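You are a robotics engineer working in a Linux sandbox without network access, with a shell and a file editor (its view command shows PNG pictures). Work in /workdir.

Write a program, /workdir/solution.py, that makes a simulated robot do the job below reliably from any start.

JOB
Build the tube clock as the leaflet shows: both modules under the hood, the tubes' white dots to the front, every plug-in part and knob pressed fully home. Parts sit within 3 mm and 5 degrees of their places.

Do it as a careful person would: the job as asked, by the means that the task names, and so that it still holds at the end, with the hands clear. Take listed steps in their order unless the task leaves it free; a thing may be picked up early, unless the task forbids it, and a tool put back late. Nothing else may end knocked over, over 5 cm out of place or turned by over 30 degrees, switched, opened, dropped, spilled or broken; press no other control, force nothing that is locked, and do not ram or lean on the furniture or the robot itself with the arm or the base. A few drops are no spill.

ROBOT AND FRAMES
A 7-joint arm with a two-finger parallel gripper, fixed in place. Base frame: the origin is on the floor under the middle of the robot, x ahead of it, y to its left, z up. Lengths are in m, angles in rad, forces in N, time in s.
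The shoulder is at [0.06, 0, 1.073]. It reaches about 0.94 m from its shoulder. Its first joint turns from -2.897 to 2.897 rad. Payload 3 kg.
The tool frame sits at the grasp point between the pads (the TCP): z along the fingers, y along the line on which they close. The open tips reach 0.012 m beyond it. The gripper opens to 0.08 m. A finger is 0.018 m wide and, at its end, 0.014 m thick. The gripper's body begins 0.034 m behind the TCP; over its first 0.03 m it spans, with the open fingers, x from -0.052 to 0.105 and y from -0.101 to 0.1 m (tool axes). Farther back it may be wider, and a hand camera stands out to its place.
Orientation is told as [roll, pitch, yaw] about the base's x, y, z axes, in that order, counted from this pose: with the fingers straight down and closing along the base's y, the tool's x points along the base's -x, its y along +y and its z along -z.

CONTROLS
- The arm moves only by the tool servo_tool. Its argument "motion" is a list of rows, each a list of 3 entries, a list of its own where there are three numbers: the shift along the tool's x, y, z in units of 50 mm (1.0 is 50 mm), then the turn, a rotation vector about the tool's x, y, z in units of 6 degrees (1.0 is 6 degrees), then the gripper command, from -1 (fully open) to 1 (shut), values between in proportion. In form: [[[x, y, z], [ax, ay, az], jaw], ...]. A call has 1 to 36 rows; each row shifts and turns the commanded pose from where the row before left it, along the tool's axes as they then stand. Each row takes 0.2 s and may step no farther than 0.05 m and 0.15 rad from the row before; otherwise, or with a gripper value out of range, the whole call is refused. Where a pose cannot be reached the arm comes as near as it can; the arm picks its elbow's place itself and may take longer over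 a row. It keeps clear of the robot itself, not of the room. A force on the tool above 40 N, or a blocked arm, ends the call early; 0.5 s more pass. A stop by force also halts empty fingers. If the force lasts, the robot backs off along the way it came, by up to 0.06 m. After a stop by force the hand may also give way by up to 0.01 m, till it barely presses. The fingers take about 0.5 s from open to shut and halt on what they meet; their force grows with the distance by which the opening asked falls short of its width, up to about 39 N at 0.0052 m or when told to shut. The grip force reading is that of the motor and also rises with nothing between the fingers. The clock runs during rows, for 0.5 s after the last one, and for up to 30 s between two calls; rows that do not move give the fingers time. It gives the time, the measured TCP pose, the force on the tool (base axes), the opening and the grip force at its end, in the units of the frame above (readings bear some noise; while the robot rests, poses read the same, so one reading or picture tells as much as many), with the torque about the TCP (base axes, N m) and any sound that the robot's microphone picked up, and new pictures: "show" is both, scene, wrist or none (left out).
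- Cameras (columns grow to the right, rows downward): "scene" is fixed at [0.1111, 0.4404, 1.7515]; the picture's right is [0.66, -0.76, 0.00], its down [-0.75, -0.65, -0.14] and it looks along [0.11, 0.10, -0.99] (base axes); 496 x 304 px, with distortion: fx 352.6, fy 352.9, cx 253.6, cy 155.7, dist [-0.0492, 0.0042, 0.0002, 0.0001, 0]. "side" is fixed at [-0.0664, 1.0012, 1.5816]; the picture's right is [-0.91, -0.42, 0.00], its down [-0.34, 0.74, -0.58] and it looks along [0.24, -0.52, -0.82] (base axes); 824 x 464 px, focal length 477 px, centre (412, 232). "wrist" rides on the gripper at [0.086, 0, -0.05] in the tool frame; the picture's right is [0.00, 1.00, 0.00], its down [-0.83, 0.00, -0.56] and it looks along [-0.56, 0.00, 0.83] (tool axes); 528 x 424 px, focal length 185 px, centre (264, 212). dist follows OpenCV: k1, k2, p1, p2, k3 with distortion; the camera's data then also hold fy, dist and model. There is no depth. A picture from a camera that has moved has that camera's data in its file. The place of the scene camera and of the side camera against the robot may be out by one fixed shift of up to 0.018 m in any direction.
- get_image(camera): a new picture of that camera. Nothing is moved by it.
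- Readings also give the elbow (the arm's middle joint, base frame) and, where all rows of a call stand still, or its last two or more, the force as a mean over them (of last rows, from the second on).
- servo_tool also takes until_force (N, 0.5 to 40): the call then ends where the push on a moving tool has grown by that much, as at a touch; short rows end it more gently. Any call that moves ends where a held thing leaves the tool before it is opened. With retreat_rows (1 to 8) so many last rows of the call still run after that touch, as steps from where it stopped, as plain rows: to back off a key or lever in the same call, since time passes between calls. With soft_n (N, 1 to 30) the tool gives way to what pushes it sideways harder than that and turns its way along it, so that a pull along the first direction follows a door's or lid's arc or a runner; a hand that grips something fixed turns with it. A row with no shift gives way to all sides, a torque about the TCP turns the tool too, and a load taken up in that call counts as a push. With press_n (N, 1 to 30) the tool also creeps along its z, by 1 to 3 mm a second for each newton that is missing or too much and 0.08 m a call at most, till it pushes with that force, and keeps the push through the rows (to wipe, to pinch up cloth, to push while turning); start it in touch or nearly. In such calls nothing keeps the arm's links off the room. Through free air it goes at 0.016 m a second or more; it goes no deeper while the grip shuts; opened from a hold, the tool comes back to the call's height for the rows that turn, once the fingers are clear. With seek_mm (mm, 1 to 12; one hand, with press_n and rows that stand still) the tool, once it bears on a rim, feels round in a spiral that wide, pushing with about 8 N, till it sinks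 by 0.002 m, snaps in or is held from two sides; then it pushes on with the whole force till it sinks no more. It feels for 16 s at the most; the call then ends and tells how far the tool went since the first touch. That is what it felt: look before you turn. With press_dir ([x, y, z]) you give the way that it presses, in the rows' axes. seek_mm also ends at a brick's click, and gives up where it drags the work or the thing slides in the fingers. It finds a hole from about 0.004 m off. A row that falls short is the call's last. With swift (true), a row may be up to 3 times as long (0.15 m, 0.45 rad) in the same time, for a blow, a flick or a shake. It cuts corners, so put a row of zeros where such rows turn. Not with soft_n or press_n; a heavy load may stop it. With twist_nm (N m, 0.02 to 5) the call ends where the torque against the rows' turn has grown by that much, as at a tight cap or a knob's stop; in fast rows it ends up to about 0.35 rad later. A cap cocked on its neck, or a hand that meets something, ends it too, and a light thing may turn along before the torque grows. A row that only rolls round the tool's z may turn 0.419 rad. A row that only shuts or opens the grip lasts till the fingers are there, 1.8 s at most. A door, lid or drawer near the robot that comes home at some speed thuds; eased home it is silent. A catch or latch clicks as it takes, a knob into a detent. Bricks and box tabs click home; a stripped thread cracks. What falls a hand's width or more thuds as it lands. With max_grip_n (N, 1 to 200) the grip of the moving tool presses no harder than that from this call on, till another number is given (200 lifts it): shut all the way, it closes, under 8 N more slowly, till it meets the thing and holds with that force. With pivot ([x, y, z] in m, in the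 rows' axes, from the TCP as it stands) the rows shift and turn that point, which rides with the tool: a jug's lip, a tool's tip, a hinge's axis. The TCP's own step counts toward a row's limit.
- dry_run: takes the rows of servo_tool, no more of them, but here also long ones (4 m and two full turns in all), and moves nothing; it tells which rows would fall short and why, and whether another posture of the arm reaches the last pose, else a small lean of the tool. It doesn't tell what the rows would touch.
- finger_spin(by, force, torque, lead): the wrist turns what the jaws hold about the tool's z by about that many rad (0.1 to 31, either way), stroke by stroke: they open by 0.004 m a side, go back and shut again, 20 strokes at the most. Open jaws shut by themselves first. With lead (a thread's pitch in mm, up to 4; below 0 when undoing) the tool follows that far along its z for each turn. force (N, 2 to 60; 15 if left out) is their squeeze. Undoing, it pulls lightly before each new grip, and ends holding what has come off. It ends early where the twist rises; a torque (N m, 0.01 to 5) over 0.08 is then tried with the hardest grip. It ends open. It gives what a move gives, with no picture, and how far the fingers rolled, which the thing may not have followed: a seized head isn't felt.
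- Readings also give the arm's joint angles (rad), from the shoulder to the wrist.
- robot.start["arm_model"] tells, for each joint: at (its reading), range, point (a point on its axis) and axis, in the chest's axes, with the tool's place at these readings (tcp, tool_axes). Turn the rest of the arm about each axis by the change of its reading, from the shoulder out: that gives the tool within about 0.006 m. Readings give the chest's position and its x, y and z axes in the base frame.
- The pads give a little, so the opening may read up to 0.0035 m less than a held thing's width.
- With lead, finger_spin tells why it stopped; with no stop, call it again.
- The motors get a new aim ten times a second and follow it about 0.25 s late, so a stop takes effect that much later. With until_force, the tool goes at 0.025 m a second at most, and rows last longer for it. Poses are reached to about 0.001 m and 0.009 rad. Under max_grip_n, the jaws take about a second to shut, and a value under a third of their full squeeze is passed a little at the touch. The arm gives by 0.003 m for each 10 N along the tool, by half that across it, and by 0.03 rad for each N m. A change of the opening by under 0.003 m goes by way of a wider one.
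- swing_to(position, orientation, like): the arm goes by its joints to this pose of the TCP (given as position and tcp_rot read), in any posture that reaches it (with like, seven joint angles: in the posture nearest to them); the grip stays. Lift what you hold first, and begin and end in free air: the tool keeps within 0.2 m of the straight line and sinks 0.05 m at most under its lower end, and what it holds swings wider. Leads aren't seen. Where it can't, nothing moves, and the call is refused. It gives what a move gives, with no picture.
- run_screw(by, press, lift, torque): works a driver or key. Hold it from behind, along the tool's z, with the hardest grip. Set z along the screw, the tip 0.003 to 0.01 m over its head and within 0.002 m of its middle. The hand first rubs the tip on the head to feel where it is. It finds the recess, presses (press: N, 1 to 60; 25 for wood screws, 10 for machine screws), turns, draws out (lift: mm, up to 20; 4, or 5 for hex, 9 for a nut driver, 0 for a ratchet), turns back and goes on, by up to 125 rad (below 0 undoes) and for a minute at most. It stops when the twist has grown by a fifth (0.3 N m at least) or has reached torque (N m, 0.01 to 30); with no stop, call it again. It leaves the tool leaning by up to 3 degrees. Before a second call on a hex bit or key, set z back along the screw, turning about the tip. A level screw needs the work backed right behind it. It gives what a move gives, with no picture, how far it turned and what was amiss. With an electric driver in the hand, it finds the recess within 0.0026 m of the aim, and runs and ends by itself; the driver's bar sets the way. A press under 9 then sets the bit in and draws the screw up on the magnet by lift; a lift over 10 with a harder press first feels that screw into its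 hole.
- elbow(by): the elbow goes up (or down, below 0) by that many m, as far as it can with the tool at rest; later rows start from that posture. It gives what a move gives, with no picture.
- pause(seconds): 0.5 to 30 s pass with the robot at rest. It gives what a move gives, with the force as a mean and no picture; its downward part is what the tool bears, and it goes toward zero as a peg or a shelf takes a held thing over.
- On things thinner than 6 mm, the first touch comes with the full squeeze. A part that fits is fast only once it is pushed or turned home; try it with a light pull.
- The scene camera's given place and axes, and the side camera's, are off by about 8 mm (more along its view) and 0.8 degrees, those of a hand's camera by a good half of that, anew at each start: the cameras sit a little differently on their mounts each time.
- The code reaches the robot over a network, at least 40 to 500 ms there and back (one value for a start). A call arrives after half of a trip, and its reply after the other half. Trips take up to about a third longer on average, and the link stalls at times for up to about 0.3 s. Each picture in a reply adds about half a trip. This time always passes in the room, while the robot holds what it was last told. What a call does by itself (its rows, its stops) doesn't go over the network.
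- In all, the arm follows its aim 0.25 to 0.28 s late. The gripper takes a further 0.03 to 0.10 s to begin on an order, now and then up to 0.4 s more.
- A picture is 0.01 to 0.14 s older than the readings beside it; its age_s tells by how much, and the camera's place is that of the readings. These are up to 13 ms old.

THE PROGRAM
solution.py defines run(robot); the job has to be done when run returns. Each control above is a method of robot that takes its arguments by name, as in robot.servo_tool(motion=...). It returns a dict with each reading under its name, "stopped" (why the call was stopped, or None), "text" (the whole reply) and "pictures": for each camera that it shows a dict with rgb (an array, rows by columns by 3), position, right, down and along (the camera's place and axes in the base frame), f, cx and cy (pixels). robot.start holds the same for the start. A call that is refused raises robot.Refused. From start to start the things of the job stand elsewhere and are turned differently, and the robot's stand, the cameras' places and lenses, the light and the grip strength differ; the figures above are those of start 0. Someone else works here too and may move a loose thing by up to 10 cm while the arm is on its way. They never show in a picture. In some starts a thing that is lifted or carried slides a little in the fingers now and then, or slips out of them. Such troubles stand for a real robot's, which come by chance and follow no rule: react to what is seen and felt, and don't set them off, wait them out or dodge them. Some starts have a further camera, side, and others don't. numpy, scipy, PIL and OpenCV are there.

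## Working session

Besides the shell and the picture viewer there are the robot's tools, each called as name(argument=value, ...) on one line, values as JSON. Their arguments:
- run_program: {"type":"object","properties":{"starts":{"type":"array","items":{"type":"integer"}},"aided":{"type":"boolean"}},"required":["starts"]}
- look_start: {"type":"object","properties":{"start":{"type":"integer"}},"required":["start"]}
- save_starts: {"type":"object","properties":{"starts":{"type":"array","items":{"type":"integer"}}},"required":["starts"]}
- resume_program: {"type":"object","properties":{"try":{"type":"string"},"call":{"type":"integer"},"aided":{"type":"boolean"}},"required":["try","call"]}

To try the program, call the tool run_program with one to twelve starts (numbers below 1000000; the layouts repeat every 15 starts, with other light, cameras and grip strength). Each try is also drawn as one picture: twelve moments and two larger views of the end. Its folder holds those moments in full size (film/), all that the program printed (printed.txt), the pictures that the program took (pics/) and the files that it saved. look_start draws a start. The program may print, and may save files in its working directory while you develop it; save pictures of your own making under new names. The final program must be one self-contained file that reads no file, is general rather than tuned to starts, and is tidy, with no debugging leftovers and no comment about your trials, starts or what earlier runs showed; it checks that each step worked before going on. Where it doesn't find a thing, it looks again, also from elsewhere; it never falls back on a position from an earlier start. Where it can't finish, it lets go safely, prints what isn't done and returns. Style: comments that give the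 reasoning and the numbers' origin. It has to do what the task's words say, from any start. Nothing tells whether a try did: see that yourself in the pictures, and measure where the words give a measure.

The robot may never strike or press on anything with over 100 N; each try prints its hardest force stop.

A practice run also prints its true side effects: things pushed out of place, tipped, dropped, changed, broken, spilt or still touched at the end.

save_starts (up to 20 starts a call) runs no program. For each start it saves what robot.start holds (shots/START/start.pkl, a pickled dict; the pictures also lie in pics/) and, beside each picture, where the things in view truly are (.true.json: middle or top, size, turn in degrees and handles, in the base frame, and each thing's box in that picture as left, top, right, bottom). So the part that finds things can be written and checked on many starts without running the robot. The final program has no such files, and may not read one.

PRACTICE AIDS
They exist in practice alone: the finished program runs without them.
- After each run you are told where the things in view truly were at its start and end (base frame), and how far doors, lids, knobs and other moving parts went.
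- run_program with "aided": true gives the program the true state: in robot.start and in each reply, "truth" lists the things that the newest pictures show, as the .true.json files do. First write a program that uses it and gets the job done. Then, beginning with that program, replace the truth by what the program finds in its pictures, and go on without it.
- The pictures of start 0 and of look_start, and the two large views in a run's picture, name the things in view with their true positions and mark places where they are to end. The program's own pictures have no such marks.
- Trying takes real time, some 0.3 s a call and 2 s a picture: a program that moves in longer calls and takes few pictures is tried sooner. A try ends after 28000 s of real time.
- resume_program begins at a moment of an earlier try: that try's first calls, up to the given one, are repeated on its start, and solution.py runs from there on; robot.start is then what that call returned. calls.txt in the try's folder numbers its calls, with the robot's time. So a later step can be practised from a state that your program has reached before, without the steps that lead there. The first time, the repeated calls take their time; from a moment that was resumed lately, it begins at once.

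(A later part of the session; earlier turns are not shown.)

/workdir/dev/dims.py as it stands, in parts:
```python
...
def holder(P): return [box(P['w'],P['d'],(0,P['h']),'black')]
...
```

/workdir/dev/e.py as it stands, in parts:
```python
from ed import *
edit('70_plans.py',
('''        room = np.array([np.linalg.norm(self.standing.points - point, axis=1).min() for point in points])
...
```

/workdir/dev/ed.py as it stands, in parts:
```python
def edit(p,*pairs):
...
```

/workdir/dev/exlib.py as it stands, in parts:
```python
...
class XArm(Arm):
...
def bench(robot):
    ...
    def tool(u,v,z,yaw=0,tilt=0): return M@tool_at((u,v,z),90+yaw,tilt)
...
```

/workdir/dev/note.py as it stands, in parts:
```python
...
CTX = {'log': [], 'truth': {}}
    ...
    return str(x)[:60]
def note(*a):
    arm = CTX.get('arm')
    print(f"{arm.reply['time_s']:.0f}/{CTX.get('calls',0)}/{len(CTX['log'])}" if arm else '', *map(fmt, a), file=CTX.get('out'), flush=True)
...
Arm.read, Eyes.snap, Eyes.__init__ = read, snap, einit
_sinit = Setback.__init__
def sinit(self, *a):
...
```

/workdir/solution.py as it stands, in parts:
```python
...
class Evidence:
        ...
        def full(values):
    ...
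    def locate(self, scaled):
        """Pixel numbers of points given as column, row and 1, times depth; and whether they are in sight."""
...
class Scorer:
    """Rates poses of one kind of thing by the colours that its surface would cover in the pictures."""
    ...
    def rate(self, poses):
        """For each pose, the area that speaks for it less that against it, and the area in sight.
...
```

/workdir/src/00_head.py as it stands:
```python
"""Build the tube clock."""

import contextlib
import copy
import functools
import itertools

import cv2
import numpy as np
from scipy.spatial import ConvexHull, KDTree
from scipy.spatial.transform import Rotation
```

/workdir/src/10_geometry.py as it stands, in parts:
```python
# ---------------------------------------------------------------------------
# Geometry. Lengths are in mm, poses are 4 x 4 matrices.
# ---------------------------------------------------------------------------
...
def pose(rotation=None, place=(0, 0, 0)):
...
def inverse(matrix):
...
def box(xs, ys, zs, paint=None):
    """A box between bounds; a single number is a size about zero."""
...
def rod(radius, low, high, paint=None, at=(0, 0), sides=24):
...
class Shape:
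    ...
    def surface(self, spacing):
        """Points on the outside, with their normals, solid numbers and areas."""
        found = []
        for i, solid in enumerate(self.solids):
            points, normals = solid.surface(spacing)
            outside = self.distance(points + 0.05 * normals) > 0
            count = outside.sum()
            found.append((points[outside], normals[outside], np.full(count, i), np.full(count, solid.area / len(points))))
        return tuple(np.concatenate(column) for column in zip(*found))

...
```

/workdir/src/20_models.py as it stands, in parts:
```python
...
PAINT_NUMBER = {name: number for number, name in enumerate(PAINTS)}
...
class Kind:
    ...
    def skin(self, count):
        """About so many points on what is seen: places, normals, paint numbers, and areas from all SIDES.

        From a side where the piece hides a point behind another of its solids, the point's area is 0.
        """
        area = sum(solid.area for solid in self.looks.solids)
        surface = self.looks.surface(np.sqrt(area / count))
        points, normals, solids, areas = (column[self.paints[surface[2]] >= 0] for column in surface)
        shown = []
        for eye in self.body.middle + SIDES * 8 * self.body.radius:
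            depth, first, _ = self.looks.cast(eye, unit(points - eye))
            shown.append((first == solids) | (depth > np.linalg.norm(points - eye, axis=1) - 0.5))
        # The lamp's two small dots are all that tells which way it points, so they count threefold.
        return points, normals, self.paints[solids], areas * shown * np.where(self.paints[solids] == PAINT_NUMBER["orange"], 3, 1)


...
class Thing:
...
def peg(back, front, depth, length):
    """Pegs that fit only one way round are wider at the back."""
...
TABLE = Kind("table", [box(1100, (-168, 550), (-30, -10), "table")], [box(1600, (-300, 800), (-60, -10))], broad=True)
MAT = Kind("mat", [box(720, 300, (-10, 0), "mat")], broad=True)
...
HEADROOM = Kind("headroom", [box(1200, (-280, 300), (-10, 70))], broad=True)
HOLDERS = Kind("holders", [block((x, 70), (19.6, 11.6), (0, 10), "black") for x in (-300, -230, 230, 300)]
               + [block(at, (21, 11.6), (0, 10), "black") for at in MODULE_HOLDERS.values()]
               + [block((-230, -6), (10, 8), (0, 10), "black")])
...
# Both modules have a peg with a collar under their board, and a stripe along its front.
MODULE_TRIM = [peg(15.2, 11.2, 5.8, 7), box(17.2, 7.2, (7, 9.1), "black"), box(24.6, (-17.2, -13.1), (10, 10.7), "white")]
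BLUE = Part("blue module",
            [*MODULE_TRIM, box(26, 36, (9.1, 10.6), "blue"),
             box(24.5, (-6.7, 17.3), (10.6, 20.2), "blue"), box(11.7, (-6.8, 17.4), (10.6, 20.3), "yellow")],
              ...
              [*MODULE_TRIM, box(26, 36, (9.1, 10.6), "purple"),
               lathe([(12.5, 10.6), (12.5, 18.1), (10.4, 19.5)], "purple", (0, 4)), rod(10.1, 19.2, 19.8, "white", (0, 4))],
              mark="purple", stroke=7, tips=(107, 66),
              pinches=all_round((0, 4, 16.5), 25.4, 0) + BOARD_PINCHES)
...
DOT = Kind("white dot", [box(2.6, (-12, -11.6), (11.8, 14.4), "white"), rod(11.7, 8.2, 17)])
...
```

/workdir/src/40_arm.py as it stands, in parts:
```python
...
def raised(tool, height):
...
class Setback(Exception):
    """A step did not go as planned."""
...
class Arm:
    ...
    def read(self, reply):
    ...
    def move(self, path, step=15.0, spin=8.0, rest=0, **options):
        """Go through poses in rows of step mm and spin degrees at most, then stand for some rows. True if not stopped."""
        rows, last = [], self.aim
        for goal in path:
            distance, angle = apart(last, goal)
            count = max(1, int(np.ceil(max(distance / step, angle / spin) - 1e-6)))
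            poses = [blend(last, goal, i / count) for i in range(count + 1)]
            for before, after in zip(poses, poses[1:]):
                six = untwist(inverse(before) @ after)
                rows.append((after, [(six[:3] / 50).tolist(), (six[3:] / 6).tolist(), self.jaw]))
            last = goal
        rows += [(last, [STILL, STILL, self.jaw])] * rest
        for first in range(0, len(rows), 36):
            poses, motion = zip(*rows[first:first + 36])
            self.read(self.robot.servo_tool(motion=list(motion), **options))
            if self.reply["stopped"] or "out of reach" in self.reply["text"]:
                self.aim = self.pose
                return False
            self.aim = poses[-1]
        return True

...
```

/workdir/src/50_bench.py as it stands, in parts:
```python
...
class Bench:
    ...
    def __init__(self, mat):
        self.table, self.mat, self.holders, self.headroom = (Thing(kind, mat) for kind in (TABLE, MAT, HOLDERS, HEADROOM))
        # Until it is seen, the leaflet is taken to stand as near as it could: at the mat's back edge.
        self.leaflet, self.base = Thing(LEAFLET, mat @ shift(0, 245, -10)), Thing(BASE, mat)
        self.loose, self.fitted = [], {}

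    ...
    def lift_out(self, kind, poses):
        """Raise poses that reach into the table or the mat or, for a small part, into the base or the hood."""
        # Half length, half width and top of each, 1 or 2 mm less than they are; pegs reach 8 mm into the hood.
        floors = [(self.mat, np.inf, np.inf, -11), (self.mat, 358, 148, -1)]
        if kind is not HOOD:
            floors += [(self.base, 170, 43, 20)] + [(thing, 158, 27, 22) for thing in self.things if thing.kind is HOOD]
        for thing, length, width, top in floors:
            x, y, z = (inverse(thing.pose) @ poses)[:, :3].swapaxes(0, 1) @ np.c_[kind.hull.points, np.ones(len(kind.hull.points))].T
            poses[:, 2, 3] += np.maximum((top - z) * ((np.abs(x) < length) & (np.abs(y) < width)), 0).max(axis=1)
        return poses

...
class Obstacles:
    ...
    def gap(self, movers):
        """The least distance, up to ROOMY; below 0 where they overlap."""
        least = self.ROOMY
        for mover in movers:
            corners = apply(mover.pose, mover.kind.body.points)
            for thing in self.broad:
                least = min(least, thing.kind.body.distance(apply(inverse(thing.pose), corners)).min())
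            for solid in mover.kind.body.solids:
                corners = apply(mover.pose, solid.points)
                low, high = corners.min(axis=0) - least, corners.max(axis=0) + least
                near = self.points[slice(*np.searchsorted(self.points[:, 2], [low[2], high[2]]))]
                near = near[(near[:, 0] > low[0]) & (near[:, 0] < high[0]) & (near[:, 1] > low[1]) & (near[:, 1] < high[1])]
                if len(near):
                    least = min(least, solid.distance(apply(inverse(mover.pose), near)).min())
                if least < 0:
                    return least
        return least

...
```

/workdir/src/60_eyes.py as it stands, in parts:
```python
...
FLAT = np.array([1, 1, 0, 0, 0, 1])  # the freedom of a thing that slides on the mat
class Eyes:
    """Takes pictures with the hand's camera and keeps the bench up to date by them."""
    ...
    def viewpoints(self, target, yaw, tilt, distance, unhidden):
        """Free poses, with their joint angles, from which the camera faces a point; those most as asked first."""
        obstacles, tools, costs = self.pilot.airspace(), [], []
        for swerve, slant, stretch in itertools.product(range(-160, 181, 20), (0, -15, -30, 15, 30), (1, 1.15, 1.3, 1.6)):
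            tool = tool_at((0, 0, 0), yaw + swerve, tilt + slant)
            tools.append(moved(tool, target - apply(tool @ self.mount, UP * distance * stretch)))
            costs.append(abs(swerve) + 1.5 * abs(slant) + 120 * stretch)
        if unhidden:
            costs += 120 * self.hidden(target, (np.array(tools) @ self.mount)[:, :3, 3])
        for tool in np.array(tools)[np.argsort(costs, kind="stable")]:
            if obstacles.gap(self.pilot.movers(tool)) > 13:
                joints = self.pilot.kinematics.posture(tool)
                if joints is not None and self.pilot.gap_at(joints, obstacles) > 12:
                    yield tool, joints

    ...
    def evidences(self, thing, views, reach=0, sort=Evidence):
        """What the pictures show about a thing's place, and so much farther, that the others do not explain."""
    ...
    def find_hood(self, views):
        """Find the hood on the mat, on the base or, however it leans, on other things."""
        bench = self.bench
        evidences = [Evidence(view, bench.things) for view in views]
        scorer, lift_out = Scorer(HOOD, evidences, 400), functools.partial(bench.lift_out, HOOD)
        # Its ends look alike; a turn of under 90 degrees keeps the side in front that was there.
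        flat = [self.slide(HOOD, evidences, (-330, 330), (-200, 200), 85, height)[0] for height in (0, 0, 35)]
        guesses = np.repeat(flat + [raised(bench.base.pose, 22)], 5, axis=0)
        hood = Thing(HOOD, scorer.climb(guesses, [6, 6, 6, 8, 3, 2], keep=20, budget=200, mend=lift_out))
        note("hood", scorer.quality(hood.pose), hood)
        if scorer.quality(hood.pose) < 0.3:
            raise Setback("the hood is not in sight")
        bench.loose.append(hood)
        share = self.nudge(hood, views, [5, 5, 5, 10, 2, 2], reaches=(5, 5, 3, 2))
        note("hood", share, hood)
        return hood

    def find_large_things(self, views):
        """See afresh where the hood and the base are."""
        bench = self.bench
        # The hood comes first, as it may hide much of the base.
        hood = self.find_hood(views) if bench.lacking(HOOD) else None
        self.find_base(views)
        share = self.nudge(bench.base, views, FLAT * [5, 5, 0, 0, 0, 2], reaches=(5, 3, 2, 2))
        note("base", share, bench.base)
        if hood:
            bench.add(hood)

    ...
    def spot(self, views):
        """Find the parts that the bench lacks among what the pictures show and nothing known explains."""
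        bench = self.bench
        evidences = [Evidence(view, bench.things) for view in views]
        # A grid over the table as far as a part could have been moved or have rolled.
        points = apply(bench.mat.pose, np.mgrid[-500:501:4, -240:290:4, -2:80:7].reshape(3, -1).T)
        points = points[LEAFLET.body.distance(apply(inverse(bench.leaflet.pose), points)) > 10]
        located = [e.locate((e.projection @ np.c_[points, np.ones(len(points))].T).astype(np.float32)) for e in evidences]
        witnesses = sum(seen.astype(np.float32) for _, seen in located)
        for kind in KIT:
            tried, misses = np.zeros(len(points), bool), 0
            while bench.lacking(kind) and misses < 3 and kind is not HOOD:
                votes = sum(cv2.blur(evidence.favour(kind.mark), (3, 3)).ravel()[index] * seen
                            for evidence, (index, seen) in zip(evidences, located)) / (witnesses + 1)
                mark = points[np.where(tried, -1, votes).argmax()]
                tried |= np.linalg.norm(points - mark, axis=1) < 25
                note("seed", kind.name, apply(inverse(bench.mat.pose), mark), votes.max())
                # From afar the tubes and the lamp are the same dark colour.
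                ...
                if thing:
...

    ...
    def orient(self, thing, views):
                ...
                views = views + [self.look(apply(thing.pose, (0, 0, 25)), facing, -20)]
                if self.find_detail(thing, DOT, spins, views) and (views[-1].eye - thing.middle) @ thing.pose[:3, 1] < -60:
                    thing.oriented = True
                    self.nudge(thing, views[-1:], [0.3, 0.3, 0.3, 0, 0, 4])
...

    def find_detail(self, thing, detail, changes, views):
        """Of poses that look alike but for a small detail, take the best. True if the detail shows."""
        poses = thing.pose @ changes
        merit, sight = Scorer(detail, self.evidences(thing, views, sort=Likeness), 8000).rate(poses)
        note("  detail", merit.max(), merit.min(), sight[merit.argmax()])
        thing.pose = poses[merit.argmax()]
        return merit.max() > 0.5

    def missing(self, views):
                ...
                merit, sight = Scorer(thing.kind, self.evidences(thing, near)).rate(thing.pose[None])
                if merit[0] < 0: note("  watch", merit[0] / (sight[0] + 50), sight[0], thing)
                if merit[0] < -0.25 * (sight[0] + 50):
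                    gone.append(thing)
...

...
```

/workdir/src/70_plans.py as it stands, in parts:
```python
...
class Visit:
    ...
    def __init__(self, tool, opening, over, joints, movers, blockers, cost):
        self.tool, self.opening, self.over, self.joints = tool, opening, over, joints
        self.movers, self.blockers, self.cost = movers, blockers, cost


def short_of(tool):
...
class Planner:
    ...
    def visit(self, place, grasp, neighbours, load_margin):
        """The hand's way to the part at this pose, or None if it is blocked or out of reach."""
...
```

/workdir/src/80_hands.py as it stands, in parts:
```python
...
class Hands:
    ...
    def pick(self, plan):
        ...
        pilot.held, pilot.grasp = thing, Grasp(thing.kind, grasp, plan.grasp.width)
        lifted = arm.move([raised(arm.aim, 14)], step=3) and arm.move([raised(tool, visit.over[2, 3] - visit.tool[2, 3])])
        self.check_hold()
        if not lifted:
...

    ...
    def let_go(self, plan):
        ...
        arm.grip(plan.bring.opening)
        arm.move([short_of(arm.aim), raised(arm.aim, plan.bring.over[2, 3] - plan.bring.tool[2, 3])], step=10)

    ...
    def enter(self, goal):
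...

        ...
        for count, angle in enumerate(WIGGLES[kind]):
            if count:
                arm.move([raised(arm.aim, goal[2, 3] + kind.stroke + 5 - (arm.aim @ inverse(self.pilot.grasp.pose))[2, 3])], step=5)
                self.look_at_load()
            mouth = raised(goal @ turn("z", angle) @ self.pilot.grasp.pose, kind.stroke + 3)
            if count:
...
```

```bash
cd /workdir; awk 'length>120{print FILENAME":"FNR": "length}' src/*.py; grep -n "note(" src/*.py | wc -l; cat dev/ed.py dev/core.py; cat dev/pr.sh; cat summ.py | head -40; ps aux | grep python | head
```

```text
src/10_geometry.py:178: 122
src/20_models.py:68: 130
src/20_models.py:146: 122
src/20_models.py:154: 124
src/40_arm.py:132: 122
src/50_bench.py:47: 122
src/50_bench.py:98: 133
src/50_bench.py:128: 124
src/60_eyes.py:41: 122
src/60_eyes.py:189: 122
src/60_eyes.py:256: 123
src/80_hands.py:54: 122
src/80_hands.py:139: 132
27
def edit(p,*pairs):
    p='/workdir/src/'+p; s=open(p).read()
    for a,b in pairs:
        assert a in s,(p,a)
        s=s.replace(a,b)
    open(p,'w').write(s)
def between(p,a,b,new):
    p='/workdir/src/'+p; s=open(p).read(); i=s.index(a); j=s.index(b,i) if b else len(s); open(p,'w').write(s[:i]+new+s[j:])
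import pickle,sys,glob,time,json
sys.path.insert(0,'/workdir/dev')
from mont import mont
for _f in sorted(glob.glob('/workdir/src/*.py'))+['/workdir/dev/note.py']: exec(compile(open(_f).read(),_f,'exec'))
np.set_printoptions(precision=2,suppress=True,linewidth=160)
def overlay(view,things,subjects,centre,r,s,reach=2,gain=1.0):
    c=np.round(view.project(np.array(centre,float))).astype(int) if len(centre)==3 else np.array(centre)
    rx,ry=(r,r) if np.isscalar(r) else r
    A=np.array([[s,0,-(c[0]-rx)*s],[0,s,-(c[1]-ry)*s]],float)
    im=cv2.warpAffine(np.clip(view.rgb/view.gain*gain,0,255).astype(np.uint8),A,(int(2*rx*s),int(2*ry*s)),flags=cv2.INTER_CUBIC)
    for t in subjects:
        e=Edges(view,t,things,reach)
        if not len(e.points): continue
        m=e.misfit()
        for p,w,d in zip(e.pixels,e.weight,m):
            q=A@np.r_[p,1]; cv2.circle(im,(int(q[0]*16),int(q[1]*16)),int(16*max(.6,s/5)),(0,255,0) if w>0 and abs(d)<.7 else (255,0,0),-1,cv2.LINE_AA,4)
    return im[::-1,::-1].copy()
def ortho(view,M,us,vs,z,s,plane='uv'):
    U,V=np.meshgrid(np.arange(us[0],us[1],1/s),np.arange(vs[1],vs[0],-1/s))
    P=np.dstack([U,V,0*U+z]) if plane=='uv' else np.dstack([U,0*U+z,V]) if plane=='uz' else np.dstack([0*U+z,U,V])
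    px=view.project(apply(M,P)).astype('f4')
    im=np.clip(cv2.remap(view.rgb,px[...,0],px[...,1],cv2.INTER_CUBIC)/view.gain,0,255).astype(np.uint8)
    for u in range(int(np.ceil(us[0]/10))*10,int(us[1]),10):
        x=int(round((u-us[0])*s)); cv2.line(im,(x,0),(x,5),(255,255,0)); cv2.putText(im,str(u),(x-8,16),0,.33,(255,255,0))
    for v in range(int(np.ceil(vs[0]/10))*10,int(vs[1]),10):
        y=int(round((vs[1]-v)*s)); cv2.line(im,(0,y),(5,y),(255,255,0)); cv2.putText(im,str(v),(7,y+3),0,.33,(255,255,0))
    return im
#!/bin/bash
# pr.sh RUNDIR-glob [grep pattern]
for d in $(ls -d runs/$1*/); do echo "## $d"; grep -E "${2:-.}" $d/notes.txt | sed -e 's/  */ /g' | cut -c1-${3:-190}; done
import pickle,json,sys,glob,numpy as np,os
for i in map(int,sys.argv[1:]):
    s=pickle.load(open(f'shots/{i}/start.pkl','rb'))
    seen={}
    for f in sorted(glob.glob(f'shots/{i}/pics/*.true.json')):
        for t in json.load(open(f))['things']:
            seen[(t['name'],tuple(t['centre']))]=t
    h=[t for t in seen.values() if t['name']=='clock hood'][0]
    a=np.radians(h['yaw']); R=np.array([[np.cos(a),np.sin(a)],[-np.sin(a),np.cos(a)]])
    o=np.array(h['centre'][:2])+R.T@[0,0.07]
    out=[]
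    for k,t in sorted(seen.items()):
        if t['name'] in('clock hood','clock base','clock board'): continue
        p=R@(np.array(t['centre'][:2])-o)*1000
        if t['yaw']==-45 and t['tilt']==0 and i!=1: continue
        out.append(f"{t['name'].split()[0]}({p[0]:.0f},{p[1]:.0f},{t['centre'][2]*1000-750:.0f} y{t['yaw']+45:.0f} t{t['tilt']})")
    print(i,i%15,o.round(3),h['yaw'],len(s['pictures']),s['position'],' '.join(out))
agent     1613  0.0  0.0   4320  2672 ?        S    12:41   0:00 grep python
```

```bash
cd /workdir; cp -r src dev/src_026; cat > /tmp/e1.py <<'EOF'
import sys; sys.path.insert(0,'/workdir/dev')
from ed import *
open('/workdir/src/00_head.py','w').write('''"""Build the tube clock as its leaflet shows: the modules, the hood, the colon lamp, the tubes, the knobs.

The program keeps a model of the bench: each piece of the kit is a few convex solids with a pose.
Poses are found by comparing pictures from the hand's camera with what the model would look like,
roughly by colours and then closely by edges. The same solids tell which grasps are free.

For each part the planner seeks one grasp that suits both the pick and the socket. If there is none,
the part is first stood up or set elsewhere, or a neighbour is moved out of the way. The part is
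looked at before the pick, in the hand and after its release, and is pressed till it snaps home.
Anything unexpected raises a Setback; the robot then looks over the bench again and goes on from
what it finds.

Lengths are in mm, angles in degrees (those of the joints in rad) and forces in N.
"""

import contextlib
import copy
import functools
import itertools

import cv2
import numpy as np
from scipy.spatial import ConvexHull, KDTree
from scipy.spatial.transform import Rotation
''')
edit('10_geometry.py',
("# Geometry. Lengths are in mm, poses are 4 x 4 matrices.", "# Geometry. Poses are 4 x 4 matrices, in the base frame unless told otherwise."),
("""            count = outside.sum()
            found.append((points[outside], normals[outside], np.full(count, i), np.full(count, solid.area / len(points))))
""","""            count, area = outside.sum(), solid.area / len(points)
            found.append((points[outside], normals[outside], np.full(count, i), np.full(count, area)))
"""))
edit('20_models.py',
("""        return points, normals, self.paints[solids], areas * shown * np.where(self.paints[solids] == PAINT_NUMBER["orange"], 3, 1)
""","""        weights = np.where(self.paints[solids] == PAINT_NUMBER["orange"], 3, 1)
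        return points, normals, self.paints[solids], areas * shown * weights
"""),
("""MODULE_TRIM = [peg(15.2, 11.2, 5.8, 7), box(17.2, 7.2, (7, 9.1), "black"), box(24.6, (-17.2, -13.1), (10, 10.7), "white")]
""","""MODULE_TRIM = [peg(15.2, 11.2, 5.8, 7), box(17.2, 7.2, (7, 9.1), "black"),
               box(24.6, (-17.2, -13.1), (10, 10.7), "white")]
"""),
("""(0, 4)), rod(10.1, 19.2, 19.8, "white", (0, 4))],""","""(0, 4)),
               rod(10.1, 19.2, 19.8, "white", (0, 4))],"""))
edit('40_arm.py',
('''"""Go through poses in rows of step mm and spin degrees at most, then stand for some rows. True if not stopped."""''',
 '''"""Go through poses in rows of up to step mm and spin degrees, then rest for some rows. False if stopped."""'''))
edit('50_bench.py',
("""        self.table, self.mat, self.holders, self.headroom = (Thing(kind, mat) for kind in (TABLE, MAT, HOLDERS, HEADROOM))
""","""        self.table, self.mat = Thing(TABLE, mat), Thing(MAT, mat)
        self.holders, self.headroom = Thing(HOLDERS, mat), Thing(HEADROOM, mat)
"""),
("""        for thing, length, width, top in floors:
            x, y, z = (inverse(thing.pose) @ poses)[:, :3].swapaxes(0, 1) @ np.c_[kind.hull.points, np.ones(len(kind.hull.points))].T
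""","""        corners = np.c_[kind.hull.points, np.ones(len(kind.hull.points))].T
        for thing, length, width, top in floors:
            x, y, z = (inverse(thing.pose) @ poses)[:, :3].swapaxes(0, 1) @ corners
"""),
("""                near = near[(near[:, 0] > low[0]) & (near[:, 0] < high[0]) & (near[:, 1] > low[1]) & (near[:, 1] < high[1])]
""","""                x, y = near[:, 0], near[:, 1]
                near = near[(x > low[0]) & (x < high[0]) & (y > low[1]) & (y < high[1])]
"""))
edit('60_eyes.py',
("""        for swerve, slant, stretch in itertools.product(range(-160, 181, 20), (0, -15, -30, 15, 30), (1, 1.15, 1.3, 1.6)):
""","""        changes = itertools.product(range(-160, 181, 20), (0, -15, -30, 15, 30), (1, 1.15, 1.3, 1.6))
        for swerve, slant, stretch in changes:
"""),
("""        located = [e.locate((e.projection @ np.c_[points, np.ones(len(points))].T).astype(np.float32)) for e in evidences]
""","""        located = [evidence.locate((evidence.projection @ np.c_[points, np.ones(len(points))].T).astype(np.float32))
                   for evidence in evidences]
"""),
("""                if self.find_detail(thing, DOT, spins, views) and (views[-1].eye - thing.middle) @ thing.pose[:3, 1] < -60:
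""","""                shows = self.find_detail(thing, DOT, spins, views)
                if shows and (views[-1].eye - thing.middle) @ thing.pose[:3, 1] < -60:
"""),
("""        share = self.nudge(hood, views, [5, 5, 5, 10, 2, 2], reaches=(5, 5, 3, 2))
        note("hood", share, hood)
""","""        self.nudge(hood, views, [5, 5, 5, 10, 2, 2], reaches=(5, 5, 3, 2))
        note("hood", CTX["share"], hood)
"""),
("""        share = self.nudge(bench.base, views, FLAT * [5, 5, 0, 0, 0, 2], reaches=(5, 3, 2, 2))
        note("base", share, bench.base)
""","""        self.nudge(bench.base, views, FLAT * [5, 5, 0, 0, 0, 2], reaches=(5, 3, 2, 2))
        note("base", CTX["share"], bench.base)
"""),
("""        merit, sight = Scorer(detail, self.evidences(thing, views, sort=Likeness), 8000).rate(poses)
        note("  detail", merit.max(), merit.min(), sight[merit.argmax()])
""","""        merit = Scorer(detail, self.evidences(thing, views, sort=Likeness), 8000).rate(poses)[0]
        note("  detail", merit.max(), merit.min())
"""),
("""                if merit[0] < 0: note("  watch", merit[0] / (sight[0] + 50), sight[0], thing)
""","""                note("  watch", merit[0] / (sight[0] + 50), sight[0], thing, only=merit[0] < 0)
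"""))
edit('80_hands.py',
("""        lifted = arm.move([raised(arm.aim, 14)], step=3) and arm.move([raised(tool, visit.over[2, 3] - visit.tool[2, 3])])
""","""        # Slowly at first, till the peg has left its holder.
        lifted = arm.move([raised(arm.aim, 14)], step=3) and arm.move([raised(tool, visit.height)])
"""),
("raised(arm.aim, plan.bring.over[2, 3] - plan.bring.tool[2, 3])", "raised(arm.aim, plan.bring.height)"),
("""            if count:
                arm.move([raised(arm.aim, goal[2, 3] + kind.stroke + 5 - (arm.aim @ inverse(self.pilot.grasp.pose))[2, 3])], step=5)
""","""            if count:
                depth = goal[2, 3] + kind.stroke - (arm.aim @ inverse(self.pilot.grasp.pose))[2, 3]
                arm.move([raised(arm.aim, depth + 5)], step=5)
"""))
edit('70_plans.py',
("""        self.movers, self.blockers, self.cost = movers, blockers, cost
""","""        self.movers, self.blockers, self.cost = movers, blockers, cost
        self.height = over[2, 3] - tool[2, 3]
"""))
s=open('/workdir/dev/note.py').read()
s=s.replace("def note(*a):\n","def note(*a, only=True):\n    if not only: return\n")
s=s.replace("_sinit = Setback.__init__","""_nudge = Eyes.nudge
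def nudge(self, *a, **k):
    CTX['share'] = _nudge(self, *a, **k); return CTX['share']
Eyes.nudge = nudge
_sinit = Setback.__init__""")
open('/workdir/dev/note.py','w').write(s)
EOF
python3 /tmp/e1.py
cat > tidy.sh <<'EOF'
#!/bin/bash
# the final build: src without the note(...) lines
cd /workdir; cat src/*.py | grep -vE '^\s*note\(' > solution.py; python3 -m py_compile solution.py && wc -l solution.py
grep -nE 'note\(|CTX' solution.py; awk 'length>120{print "long: "FNR}' solution.py; python3 -m pyflakes solution.py 2>/dev/null
EOF
chmod +x tidy.sh; ./tidy.sh; python3 -c "import pyflakes" ; grep -v ' ok' /tmp/mc_a.txt /tmp/mc_b.txt | cut -c1-170
```

```text
2131 solution.py
/tmp/mc_a.txt:210 FAIL B P H C N N N STUCK ake a number tube <number (-179 58.8 13.1) t93.0 y-138.7> 633s (324 556) <knob (297.3 -9.1 0.1) t0.0 y-28.2 <T (-179 58.8 13.1)
/tmp/mc_a.txt:224 FAIL B holder P H STUCK ake a colon lamp <colon (-442.2 79.2 -10) t0.0 y-107.5> 745s (205 527) <purple (-239.7 -51.9 1.5) t30.0 y86.1 <knob (-308.4 -31.
/tmp/mc_a.txt:239 FAIL B holder P H STUCK ake a colon lamp <colon (-342.5 199.3 -10) t0.0 y-141.1> 472s (204 530) <blue (256.3 -71.1 0) t0.0 y-138.7 <purple (-225 -63.4 1
/tmp/mc_a.txt:259 FAIL B P H STUCK ake a colon lamp <colon (-406.3 145.6 -10) t0.0 y121.5> 439s (284 598) <knob (-308.6 -41.8 0.1) t0.0 y-133.0 <T (236.5 91.2 0) t0.0 y-6
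/tmp/mc_b.txt:301 FAIL holder B holder P H C N N N STUCK ake a number tube <number (-243.8 122.2 13.1) t93.0 y159.9> 265s (274 589) <blue (218 -61 1.5) t30.0 y-15.9 <purp
/tmp/mc_b.txt:312 FAIL B P H STUCK ake a colon lamp <colon (-428 139.1 -10) t0.0 y-109.6> 1691s (243 560) <knob (251.9 -16.4 0.1) t0.0 y170.8 <T (-199.5 -2.7 13.1) t93.0 
/tmp/mc_b.txt:313 FAIL B holder P H STUCK ake a colon lamp <colon (-421.6 56.8 -10) t0.0 y-103.1> 873s (317 567) <purple (-237.6 -119.1 1.5) t30.0 y-11.4 <knob (-310.8 -3
/tmp/mc_b.txt:317 FAIL holder B holder P H C N N N STUCK ake a number tube <number (-338.5 104.9 13.1) t93.0 y13.9> 65s (274 609) <blue (253.3 -83.9 1.5) t30.0 y-87.7 <pu
/tmp/mc_b.txt:326 FAIL B p:15 holder P H STUCK ake a colon lamp <colon (-409.2 156.3 -10) t0.0 y115.6> 493s (284 605) <purple (-193.6 -106.3 1.5) t30.0 y1.0 <T (-236.2 87
/tmp/mc_b.txt:333 FAIL B P H STUCK ake a colon lamp <colon (-352.8 183 -10) t0.0 y90.4> 455s (328 560) <knob (-322.5 -12.4 0.1) t0.0 y-50.7 <colon (-352.8 183 -10) t0.0 y
/tmp/mc_b.txt:339 FAIL B P H STUCK ake a colon lamp <colon (-393.6 143.3 -10) t0.0 y-168.3> 498s (259 571) <knob (-328.6 -22.8 0.1) t0.0 y116.8 <T (-298.6 28.4 13.1) t93.
/tmp/mc_b.txt:341 FAIL B holder P H STUCK ake a colon lamp <colon (-371.5 183.9 -10) t0.0 y48.8> 366s (247 558) <purple (-198.2 -74.9 1.5) t30.0 y40.6 <knob (-273.8 -23.2
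/tmp/mc_b.txt:348 FAIL B holder P H STUCK ake a colon lamp <colon (-448.9 68.2 -10) t0.0 y-119.4> 469s (287 591) <purple (-254 -81.8 1.5) t30.0 y-18.4 <knob (-314.7 -10.6
/tmp/mc_b.txt:352 FAIL B holder P H C N N n:0 N STUCK ake a number tube <number (-346.1 139.9 13.1) t93.0 y-121.4> 93s (320 567) <purple (-194.6 -93.7 1.5) t30.0 y-39.4 <Traceback (most recent call last):
  File "<string>", line 1, in <module>
    import pyflakes
ModuleNotFoundError: No module named 'pyflakes'
```

```bash
cd /workdir; dev/pr.sh 026_start125 'SETBACK|INJECT|plug|put right|fine|confirm' 200 | sed -n 12,60p; tail -n 12 runs/026_start134/notes.txt | cut -c1-200; tail -n 3 runs/026_start134/calls.txt | cut -c1-200;  tail -n 3 runs/026_start134/printed.txt | cut -c1-300
```

```text
274/103/38 confirm blue module 0.80 (-0.21 0.11 0 0 0 0.21)
288/111/38 INJECT drop blue module 0.16
290/113/38 SETBACK the blue module is not in the hand (172.5 -57.3 122.1) (-0.06 0.18 -0.16) 0.00
358/138/48 fine <blue (235 -37.8 24.4) t167.1 y-44.0 err(-0.07 -0.26 0.11) t167 y-44> True
358/138/48 plug <blue (235 -37.8 24.4) t167.1 y-44.0 err(-0.07 -0.26 0.11) t167 y-44> None
358/138/48 put right <blue (235 -37.8 24.4) t167.1 y-44.0 err(-0.07 -0.26 0.11) t167 y-44> [cost 45.6 tcp(0 0 8.1) tilt 150 (y136 t17 o42 c2.0) -> (328.5 -105.1 22.1) t105 (y-60 t45 o42 c0.0)] False
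374/143/49 confirm blue module 0.64 (0 0.21 -0.05 0 -0.01 -0.05)
428/172/53 fine <blue (331.1 -102.2 19) t94.6 y119.6 err(0.19 0.12 -0.21) t95 y120> True
428/172/53 plug <blue (331.1 -102.2 19) t94.6 y119.6 err(0.19 0.12 -0.21) t95 y120> None
428/172/53 put right <blue (331.1 -102.2 19) t94.6 y119.6 err(0.19 0.12 -0.21) t95 y120> [cost 16.2 tcp(0 -6.2 19.2) tilt 45 (y120 t50 o42 c0.0) -> (321.7 -39 1) t20 (y30 t25 o42 c0.0)] False
441/178/54 confirm blue module 0.75 (0.11 -0.02 0.29 0 0.19 0.02)
493/205/58 fine <blue (321.7 -37.6 2.2) t28.9 y31.1 err(-0.1 -1 0.7) t30 y31> True
493/205/58 plug <blue (321.7 -37.6 2.2) t28.9 y31.1 err(-0.1 -1 0.7) t30 y31> None
493/205/58 put right <blue (321.7 -37.6 2.2) t28.9 y31.1 err(-0.1 -1 0.7) t30 y31> [cost 3.4 tcp(0 4 19) tilt 0 (y31 t29 o42 c0.0) -> (225 -85 2.5) t0 (y0 t0 o42 c0.0)] True
519/210/59 confirm blue module 0.78 (0.15 0.07 0.04 0 0.1 -0.19)
554/230/62 plug <blue (224.6 -85 2.5) t0.0 y-0.3 err(-0.7 0.4 0.2) t0 y0> [cost 5.0 tcp(0 5.3 24.5) tilt 0 (y-90 t0 o40 c0.0) -> (-111.8 60.1 26) t0 (y-90 t0 o40 c0.0)]
570/233/63 confirm blue module 0.84 (0.7 -0.6 0 0 0 -0.3)
586/242/64 confirm base 0.60 (0.9 0 0 0 0 -0.1)
606/253/65 plug <purple (-224.8 -85 2.6) t0.0 y0.1 err(0.4 -0.6 0.1) t0 y0> [cost 6.2 tcp(0 4 24.5) tilt 0 (y105 t0 o41 c0.0) -> (113.1 60 26) t0 (y105 t0 o41 c0.0)]
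621/256/66 confirm purple module 0.79 (-0.02 0.06 0 0 0 -0.11)
636/264/66 INJECT drop purple module 0.93
640/266/66 SETBACK the purple module is not in the hand (90.7 54.4 122.5) (-0.29 0.02 -0.24) 0.00
710/293/76 fine <purple (142.2 -22.5 20.8) t178.9 y6.8 err(-0.6 -0.2 0.5) t180 y187> True
710/293/76 plug <purple (142.2 -22.5 20.8) t178.9 y6.8 err(-0.6 -0.2 0.5) t180 y187> None
710/293/76 put right <purple (142.2 -22.5 20.8) t178.9 y6.8 err(-0.6 -0.2 0.5) t180 y187> [cost 55.5 tcp(0 0.4 3) tilt 165 (y7 t15 o41 c2.2) -> (325.5 -106.8 24.5) t140 (y120 t25 o41 c0.0)] False
736/298/77 confirm purple module 0.40 (0.11 -0.12 0 0 0 -0.16)
784/322/81 fine <purple (315.4 -114 20.5) t178.9 y-60.1 err(-0.21 -0.34 0.18) t180 y-60> True
784/322/81 plug <purple (315.4 -114 20.5) t178.9 y-60.1 err(-0.21 -0.34 0.18) t180 y-60> None
784/322/81 put right <purple (315.4 -114 20.5) t178.9 y-60.1 err(-0.21 -0.34 0.18) t180 y-60> [cost 49.4 tcp(0 -9 2.9) tilt 150 (y120 t29 o42 c2.0) -> (328.4 -31.1 19.6) t100 (y-60 t50 o42 c0.0)] Fals
792/325/82 confirm purple module 0.51 (0.26 -0.05 0 0.01 0 -0.35)
851/356/86 fine <purple (299.7 -48.6 20.4) t179.5 y118.9 err(-0.6 -0.1 0.1) t180 y119> True
851/356/86 plug <purple (299.7 -48.6 20.4) t179.5 y118.9 err(-0.6 -0.1 0.1) t180 y119> None
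851/356/86 put right <purple (299.7 -48.6 20.4) t179.5 y118.9 err(-0.6 -0.1 0.1) t180 y119> [cost 50.2 tcp(-7 0 -9.1) tilt 150 (y29 t30 o22 c0.0) -> (328.4 -105.1 15.7) t100 (y-60 t50 o22 c0.0)] False
865/362/87 confirm purple module 0.57 (0.09 0.08 0 0 0 -0.47)
916/388/91 fine <purple (330.8 -104.1 14.5) t95.6 y32.5 err(0.08 -0.16 0.12) t96 y29> True
916/388/91 plug <purple (330.8 -104.1 14.5) t95.6 y32.5 err(0.08 -0.16 0.12) t96 y29> None
916/388/91 put right <purple (330.8 -104.1 14.5) t95.6 y32.5 err(0.08 -0.16 0.12) t96 y29> [cost 28.6 tcp(-3.5 0 12) tilt 60 (y119 t36 o52 c0.0) -> (323.2 -41.5 4.9) t40 (y30 t20 o52 c0.0)] False
931/394/92 confirm purple module 0.75 (0 -0.02 0.03 -0.23 0 -0.02)
981/420/96 fine <purple (322.4 -39.1 6.2) t55.8 y119.9 err(0.26 0.37 0.33) t56 y120> True
981/420/96 plug <purple (322.4 -39.1 6.2) t55.8 y119.9 err(0.26 0.37 0.33) t56 y120> None
981/420/96 put right <purple (322.4 -39.1 6.2) t55.8 y119.9 err(0.26 0.37 0.33) t56 y120> [cost 24.6 tcp(-9.9 0 19.9) tilt 45 (y-149 t11 o52 c2.4) -> (320 -110 0) t0 (y30 t45 o52 c0.8)] False
998/426/97 confirm purple module 0.86 (0.19 -0.09 0.28 -0.07 0 0.05)
1046/452/101 fine <purple (320.3 -109.5 1.8) t29.6 y-59.7 err(0.26 -0.34 0.02) t30 y-60> True
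1046/452/101 plug <purple (320.3 -109.5 1.8) t29.6 y-59.7 err(0.26 -0.34 0.02) t30 y-60> [cost 10.0 tcp(0 4 26.5) tilt 0 (y-19 t30 o41 c0.0) -> (112.1 60.2 26) t0 (y45 t0 o41 c1.3)]
1065/457/102 confirm purple module 0.73 (-0.15 0.16 0.09 0 0.05 -0.08)
1070/458/102 SETBACK the hand met something: stopped in row 10: the force on the (334.2 -99.9 25.2) (0.3 0 1.2) 41.10
1140/487/112 fine <purple (320.5 -109.3 1.8) t29.5 y-59.7 err(0.43 -0.16 -0.01) t30 y-60> True
1140/487/112 plug <purple (320.5 -109.3 1.8) t29.5 y-59.7 err(0.43 -0.16 -0.01) t30 y-60> [cost 11.8 tcp(0 4 26.5) tilt 0 (y161 t30 o41 c0.0) -> (112.1 60 26) t0 (y-135 t0 o41 c1.3)]
1154/492/113 confirm purple module 0.82 (0.21 -0.1 -0.06 0 0.07 -0.12)
1277/519/133 hood 0.99 <hood (-0.5 59 22.3) t0.3 y0.1 err(0.42 -0.04 -0.03) t0 y0>
1277/519/133 base 0.60 0.57 (0.4 1 0 0 0 0)
1277/519/133 base 0.71 <base (0.1 59.4 0) t0.0 y0.1 err(0.4 -0.3 0.7) t0 y0>
1277/519/133 seed colon lamp (-64 236 -2) 0.35
1312/530/136 quality 0.39
1312/530/136 found 0.81 <colon (-70.2 244.8 -1.1) t92.0 y-118.1 err(0.2 -0.1 0.5) t93 y-117>
1312/530/136   fine <colon (-70.2 244.8 -1.1) t92.0 y-118.1 err(0.2 -0.1 0.5) t93 y-117> True
1312/530/136 plug <colon (-70.2 244.8 -1.1) t92.0 y-118.1 err(0.2 -0.1 0.5) t93 y-117> None
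1312/530/136 put right <colon (-70.2 244.8 -1.1) t92.0 y-118.1 err(0.2 -0.1 0.5) t93 y-117> None False
1312/530/136 SETBACK there is no way to take a colon lamp (-57 217.9 98.7) (0.22 -0.13 -0.29) 79.90
1352/546/143 hood 0.76 <hood (-0.1 58.7 22.9) t0.8 y0.1 err(1.1 -0.2 0.6) t0 y0>
1352/546/143 hood 0.94 <hood (-0.5 59.1 22.5) t0.2 y0.1 err(0.48 0.09 0.2) t0 y0>
544 1346.3 s servo_tool
545 1350.7 s swing_to
546 1351.6 s servo_tool
Setback: there is no way to take a colon lamp.
Setback: there is no way to take a colon lamp.
Setback: there is no way to take a colon lamp.
```

run_program(starts=[140,149,154])

```text
start 140: the program ran to its end; ended at 736 s after 376 calls; force stops 0; side effects: none; picture: runs/027_start140/film.png
truly, at the start (base frame, m): clock hood middle [0.269, 0.509, 0.766], turned -45.0 degrees; blue power module middle [0.417, 0.339, 0.762], turned -45.0 degrees; purple timer module middle [0.099, 0.658, 0.762], turned -45.0 degrees; number tube middle [0.156, 0.82, 0.786], turned -45.0 degrees; number tube middle [0.205, 0.771, 0.786], turned -45.0 degrees; number tube middle [0.53, 0.445, 0.786], turned -45.0 degrees; number tube middle [0.614, 0.439, 0.761], turned -35.0 degrees; colon lamp middle [0.03, 0.646, 0.779], turned -127.0 degrees; brass knob middle [0.092, 0.757, 0.758], turned -45.0 degrees; brass knob middle [0.479, 0.358, 0.758], turned -2.0 degrees; clock board middle [0.318, 0.559, 0.75], turned -45.0 degrees
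truly, at the end (base frame, m): clock hood middle [0.36, 0.6, 0.788], turned -45.0 degrees; blue power module middle [0.281, 0.68, 0.786], turned -45.0 degrees; purple timer module middle [0.44, 0.522, 0.786], turned -45.0 degrees; number tube middle [0.309, 0.652, 0.83], turned -44.0 degrees; number tube middle [0.411, 0.55, 0.83], turned -45.0 degrees; number tube middle [0.336, 0.625, 0.83], turned -45.0 degrees; number tube middle [0.384, 0.577, 0.83], turned -44.0 degrees; colon lamp middle [0.36, 0.601, 0.825], turned -46.0 degrees; brass knob middle [0.258, 0.703, 0.814], turned 25.0 degrees; brass knob middle [0.462, 0.499, 0.814], turned -96.0 degrees; clock base middle [0.36, 0.601, 0.783], turned -45.0 degrees; clock board middle [0.318, 0.559, 0.75], turned -45.0 degrees; clock leaflet middle [0.544, 0.773, 0.873], turned -40.0 degrees
Setback: a swing fell short: the held thing left the tool; the commanded pose is now the measured one.
The clock is built.

start 149: the program ran to its end; ended at 780 s after 400 calls; force stops 0; side effects: none; picture: runs/027_start149/film.png
truly, at the start (base frame, m): clock hood middle [0.163, 0.403, 0.766], turned -45.0 degrees; blue power module middle [0.311, 0.233, 0.762], turned -45.0 degrees; purple timer module middle [-0.007, 0.551, 0.762], turned -45.0 degrees; number tube middle [0.05, 0.714, 0.786], turned -45.0 degrees; number tube middle [0.099, 0.665, 0.786], turned -45.0 degrees; number tube middle [0.424, 0.339, 0.786], turned -45.0 degrees; number tube middle [0.447, 0.236, 0.761], turned -32.0 degrees; colon lamp middle [0.112, 0.736, 0.779], turned 4.0 degrees; brass knob middle [-0.014, 0.651, 0.758], turned -45.0 degrees; brass knob middle [0.389, 0.247, 0.758], turned -45.0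 degrees; clock base middle [0.255, 0.495, 0.783], turned -45.0 degrees; clock board middle [0.212, 0.453, 0.75], turned -45.0 degrees
truly, at the end (base frame, m): clock hood middle [0.254, 0.495, 0.788], turned -45.0 degrees; blue power module middle [0.175, 0.574, 0.786], turned -45.0 degrees; purple timer module middle [0.333, 0.416, 0.786], turned -45.0 degrees; number tube middle [0.203, 0.546, 0.83], turned -44.0 degrees; number tube middle [0.305, 0.444, 0.83], turned -45.0 degrees; number tube middle [0.229, 0.52, 0.831], turned -46.0 degrees; number tube middle [0.278, 0.471, 0.83], turned -44.0 degrees; colon lamp middle [0.254, 0.495, 0.825], turned 134.0 degrees; brass knob middle [0.153, 0.597, 0.814], turned -17.0 degrees; brass knob middle [0.356, 0.393, 0.814], turned 6.0 degrees; clock base middle [0.254, 0.495, 0.783], turned -45.0 degrees; clock board middle [0.212, 0.453, 0.75], turned -45.0 degrees; clock leaflet middle [0.474, 0.658, 0.873], turned -53.0 degrees
The clock is built.

start 154: the program ran to its end; ended at 1965 s after 1048 calls; force stops 0; side effects: none; picture: runs/027_start154/film.png
truly, at the start (base frame, m): clock hood middle [0.233, 0.474, 0.766], turned -45.0 degrees; blue power module middle [0.378, 0.325, 0.76], turned 47.0 degrees; purple timer module middle [0.087, 0.642, 0.76], turned 7.0 degrees; number tube middle [0.12, 0.785, 0.786], turned -45.0 degrees; number tube middle [0.17, 0.735, 0.786], turned -45.0 degrees; number tube middle [0.46, 0.436, 0.774], turned 155.0 degrees; number tube middle [0.556, 0.435, 0.761], turned 31.0 degrees; colon lamp middle [0.112, 0.718, 0.779], turned 8.0 degrees; brass knob middle [0.057, 0.721, 0.758], turned -45.0 degrees; brass knob middle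 [0.462, 0.344, 0.758], turned -5.0 degrees
truly, at the end (base frame, m): clock hood middle [0.325, 0.566, 0.788], turned -45.0 degrees; blue power module middle [0.246, 0.645, 0.786], turned -46.0 degrees; purple timer module middle [0.404, 0.486, 0.786], turned -46.0 degrees; number tube middle [0.274, 0.617, 0.831], turned -46.0 degrees; number tube middle [0.376, 0.515, 0.83], turned -45.0 degrees; number tube middle [0.301, 0.59, 0.83], turned -45.0 degrees; number tube middle [0.349, 0.542, 0.83], turned -44.0 degrees; colon lamp middle [0.325, 0.566, 0.825], turned 135.0 degrees; brass knob middle [0.224, 0.668, 0.814], turned -133.0 degrees; brass knob middle [0.427, 0.464, 0.814], turned -42.0 degrees; clock base middle [0.325, 0.566, 0.783], turned -45.0 degrees; clock board middle [0.283, 0.523, 0.75], turned -45.0 degrees; clock leaflet middle [0.604, 0.672, 0.873], turned -29.0 degrees
Setback: the number tube is not in the hand.
Setback: there is no way to take a number tube.
Setback: there is no way to take a number tube.
Setback: there is no way to take a number tube.
Setback: there is no way to take a number tube.
Setback: there is no way to take a number tube.
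Setback: there is no way to take a number tube.
Setback: there is no way to take a number tube.
Setback: there is no way to take a number tube.
Setback: there is no way to take a number tube.
Setback: there is no way to take a number tube.
Setback: there is no way to take a number tube.
Setback: there is no way to take a number tube.
Setback: there is no way to take a number tube.
Setback: there is no way to take a number tube.
Setback: there is no way to take a number tube.
Setback: there is no way to take a number tube.
Setback: there is no way to take a number tube.
Setback: a swing fell short: the held thing left the tool; the commanded pose is now the measured one.
Setback: the fingers missed the knob.
The clock is built.
```

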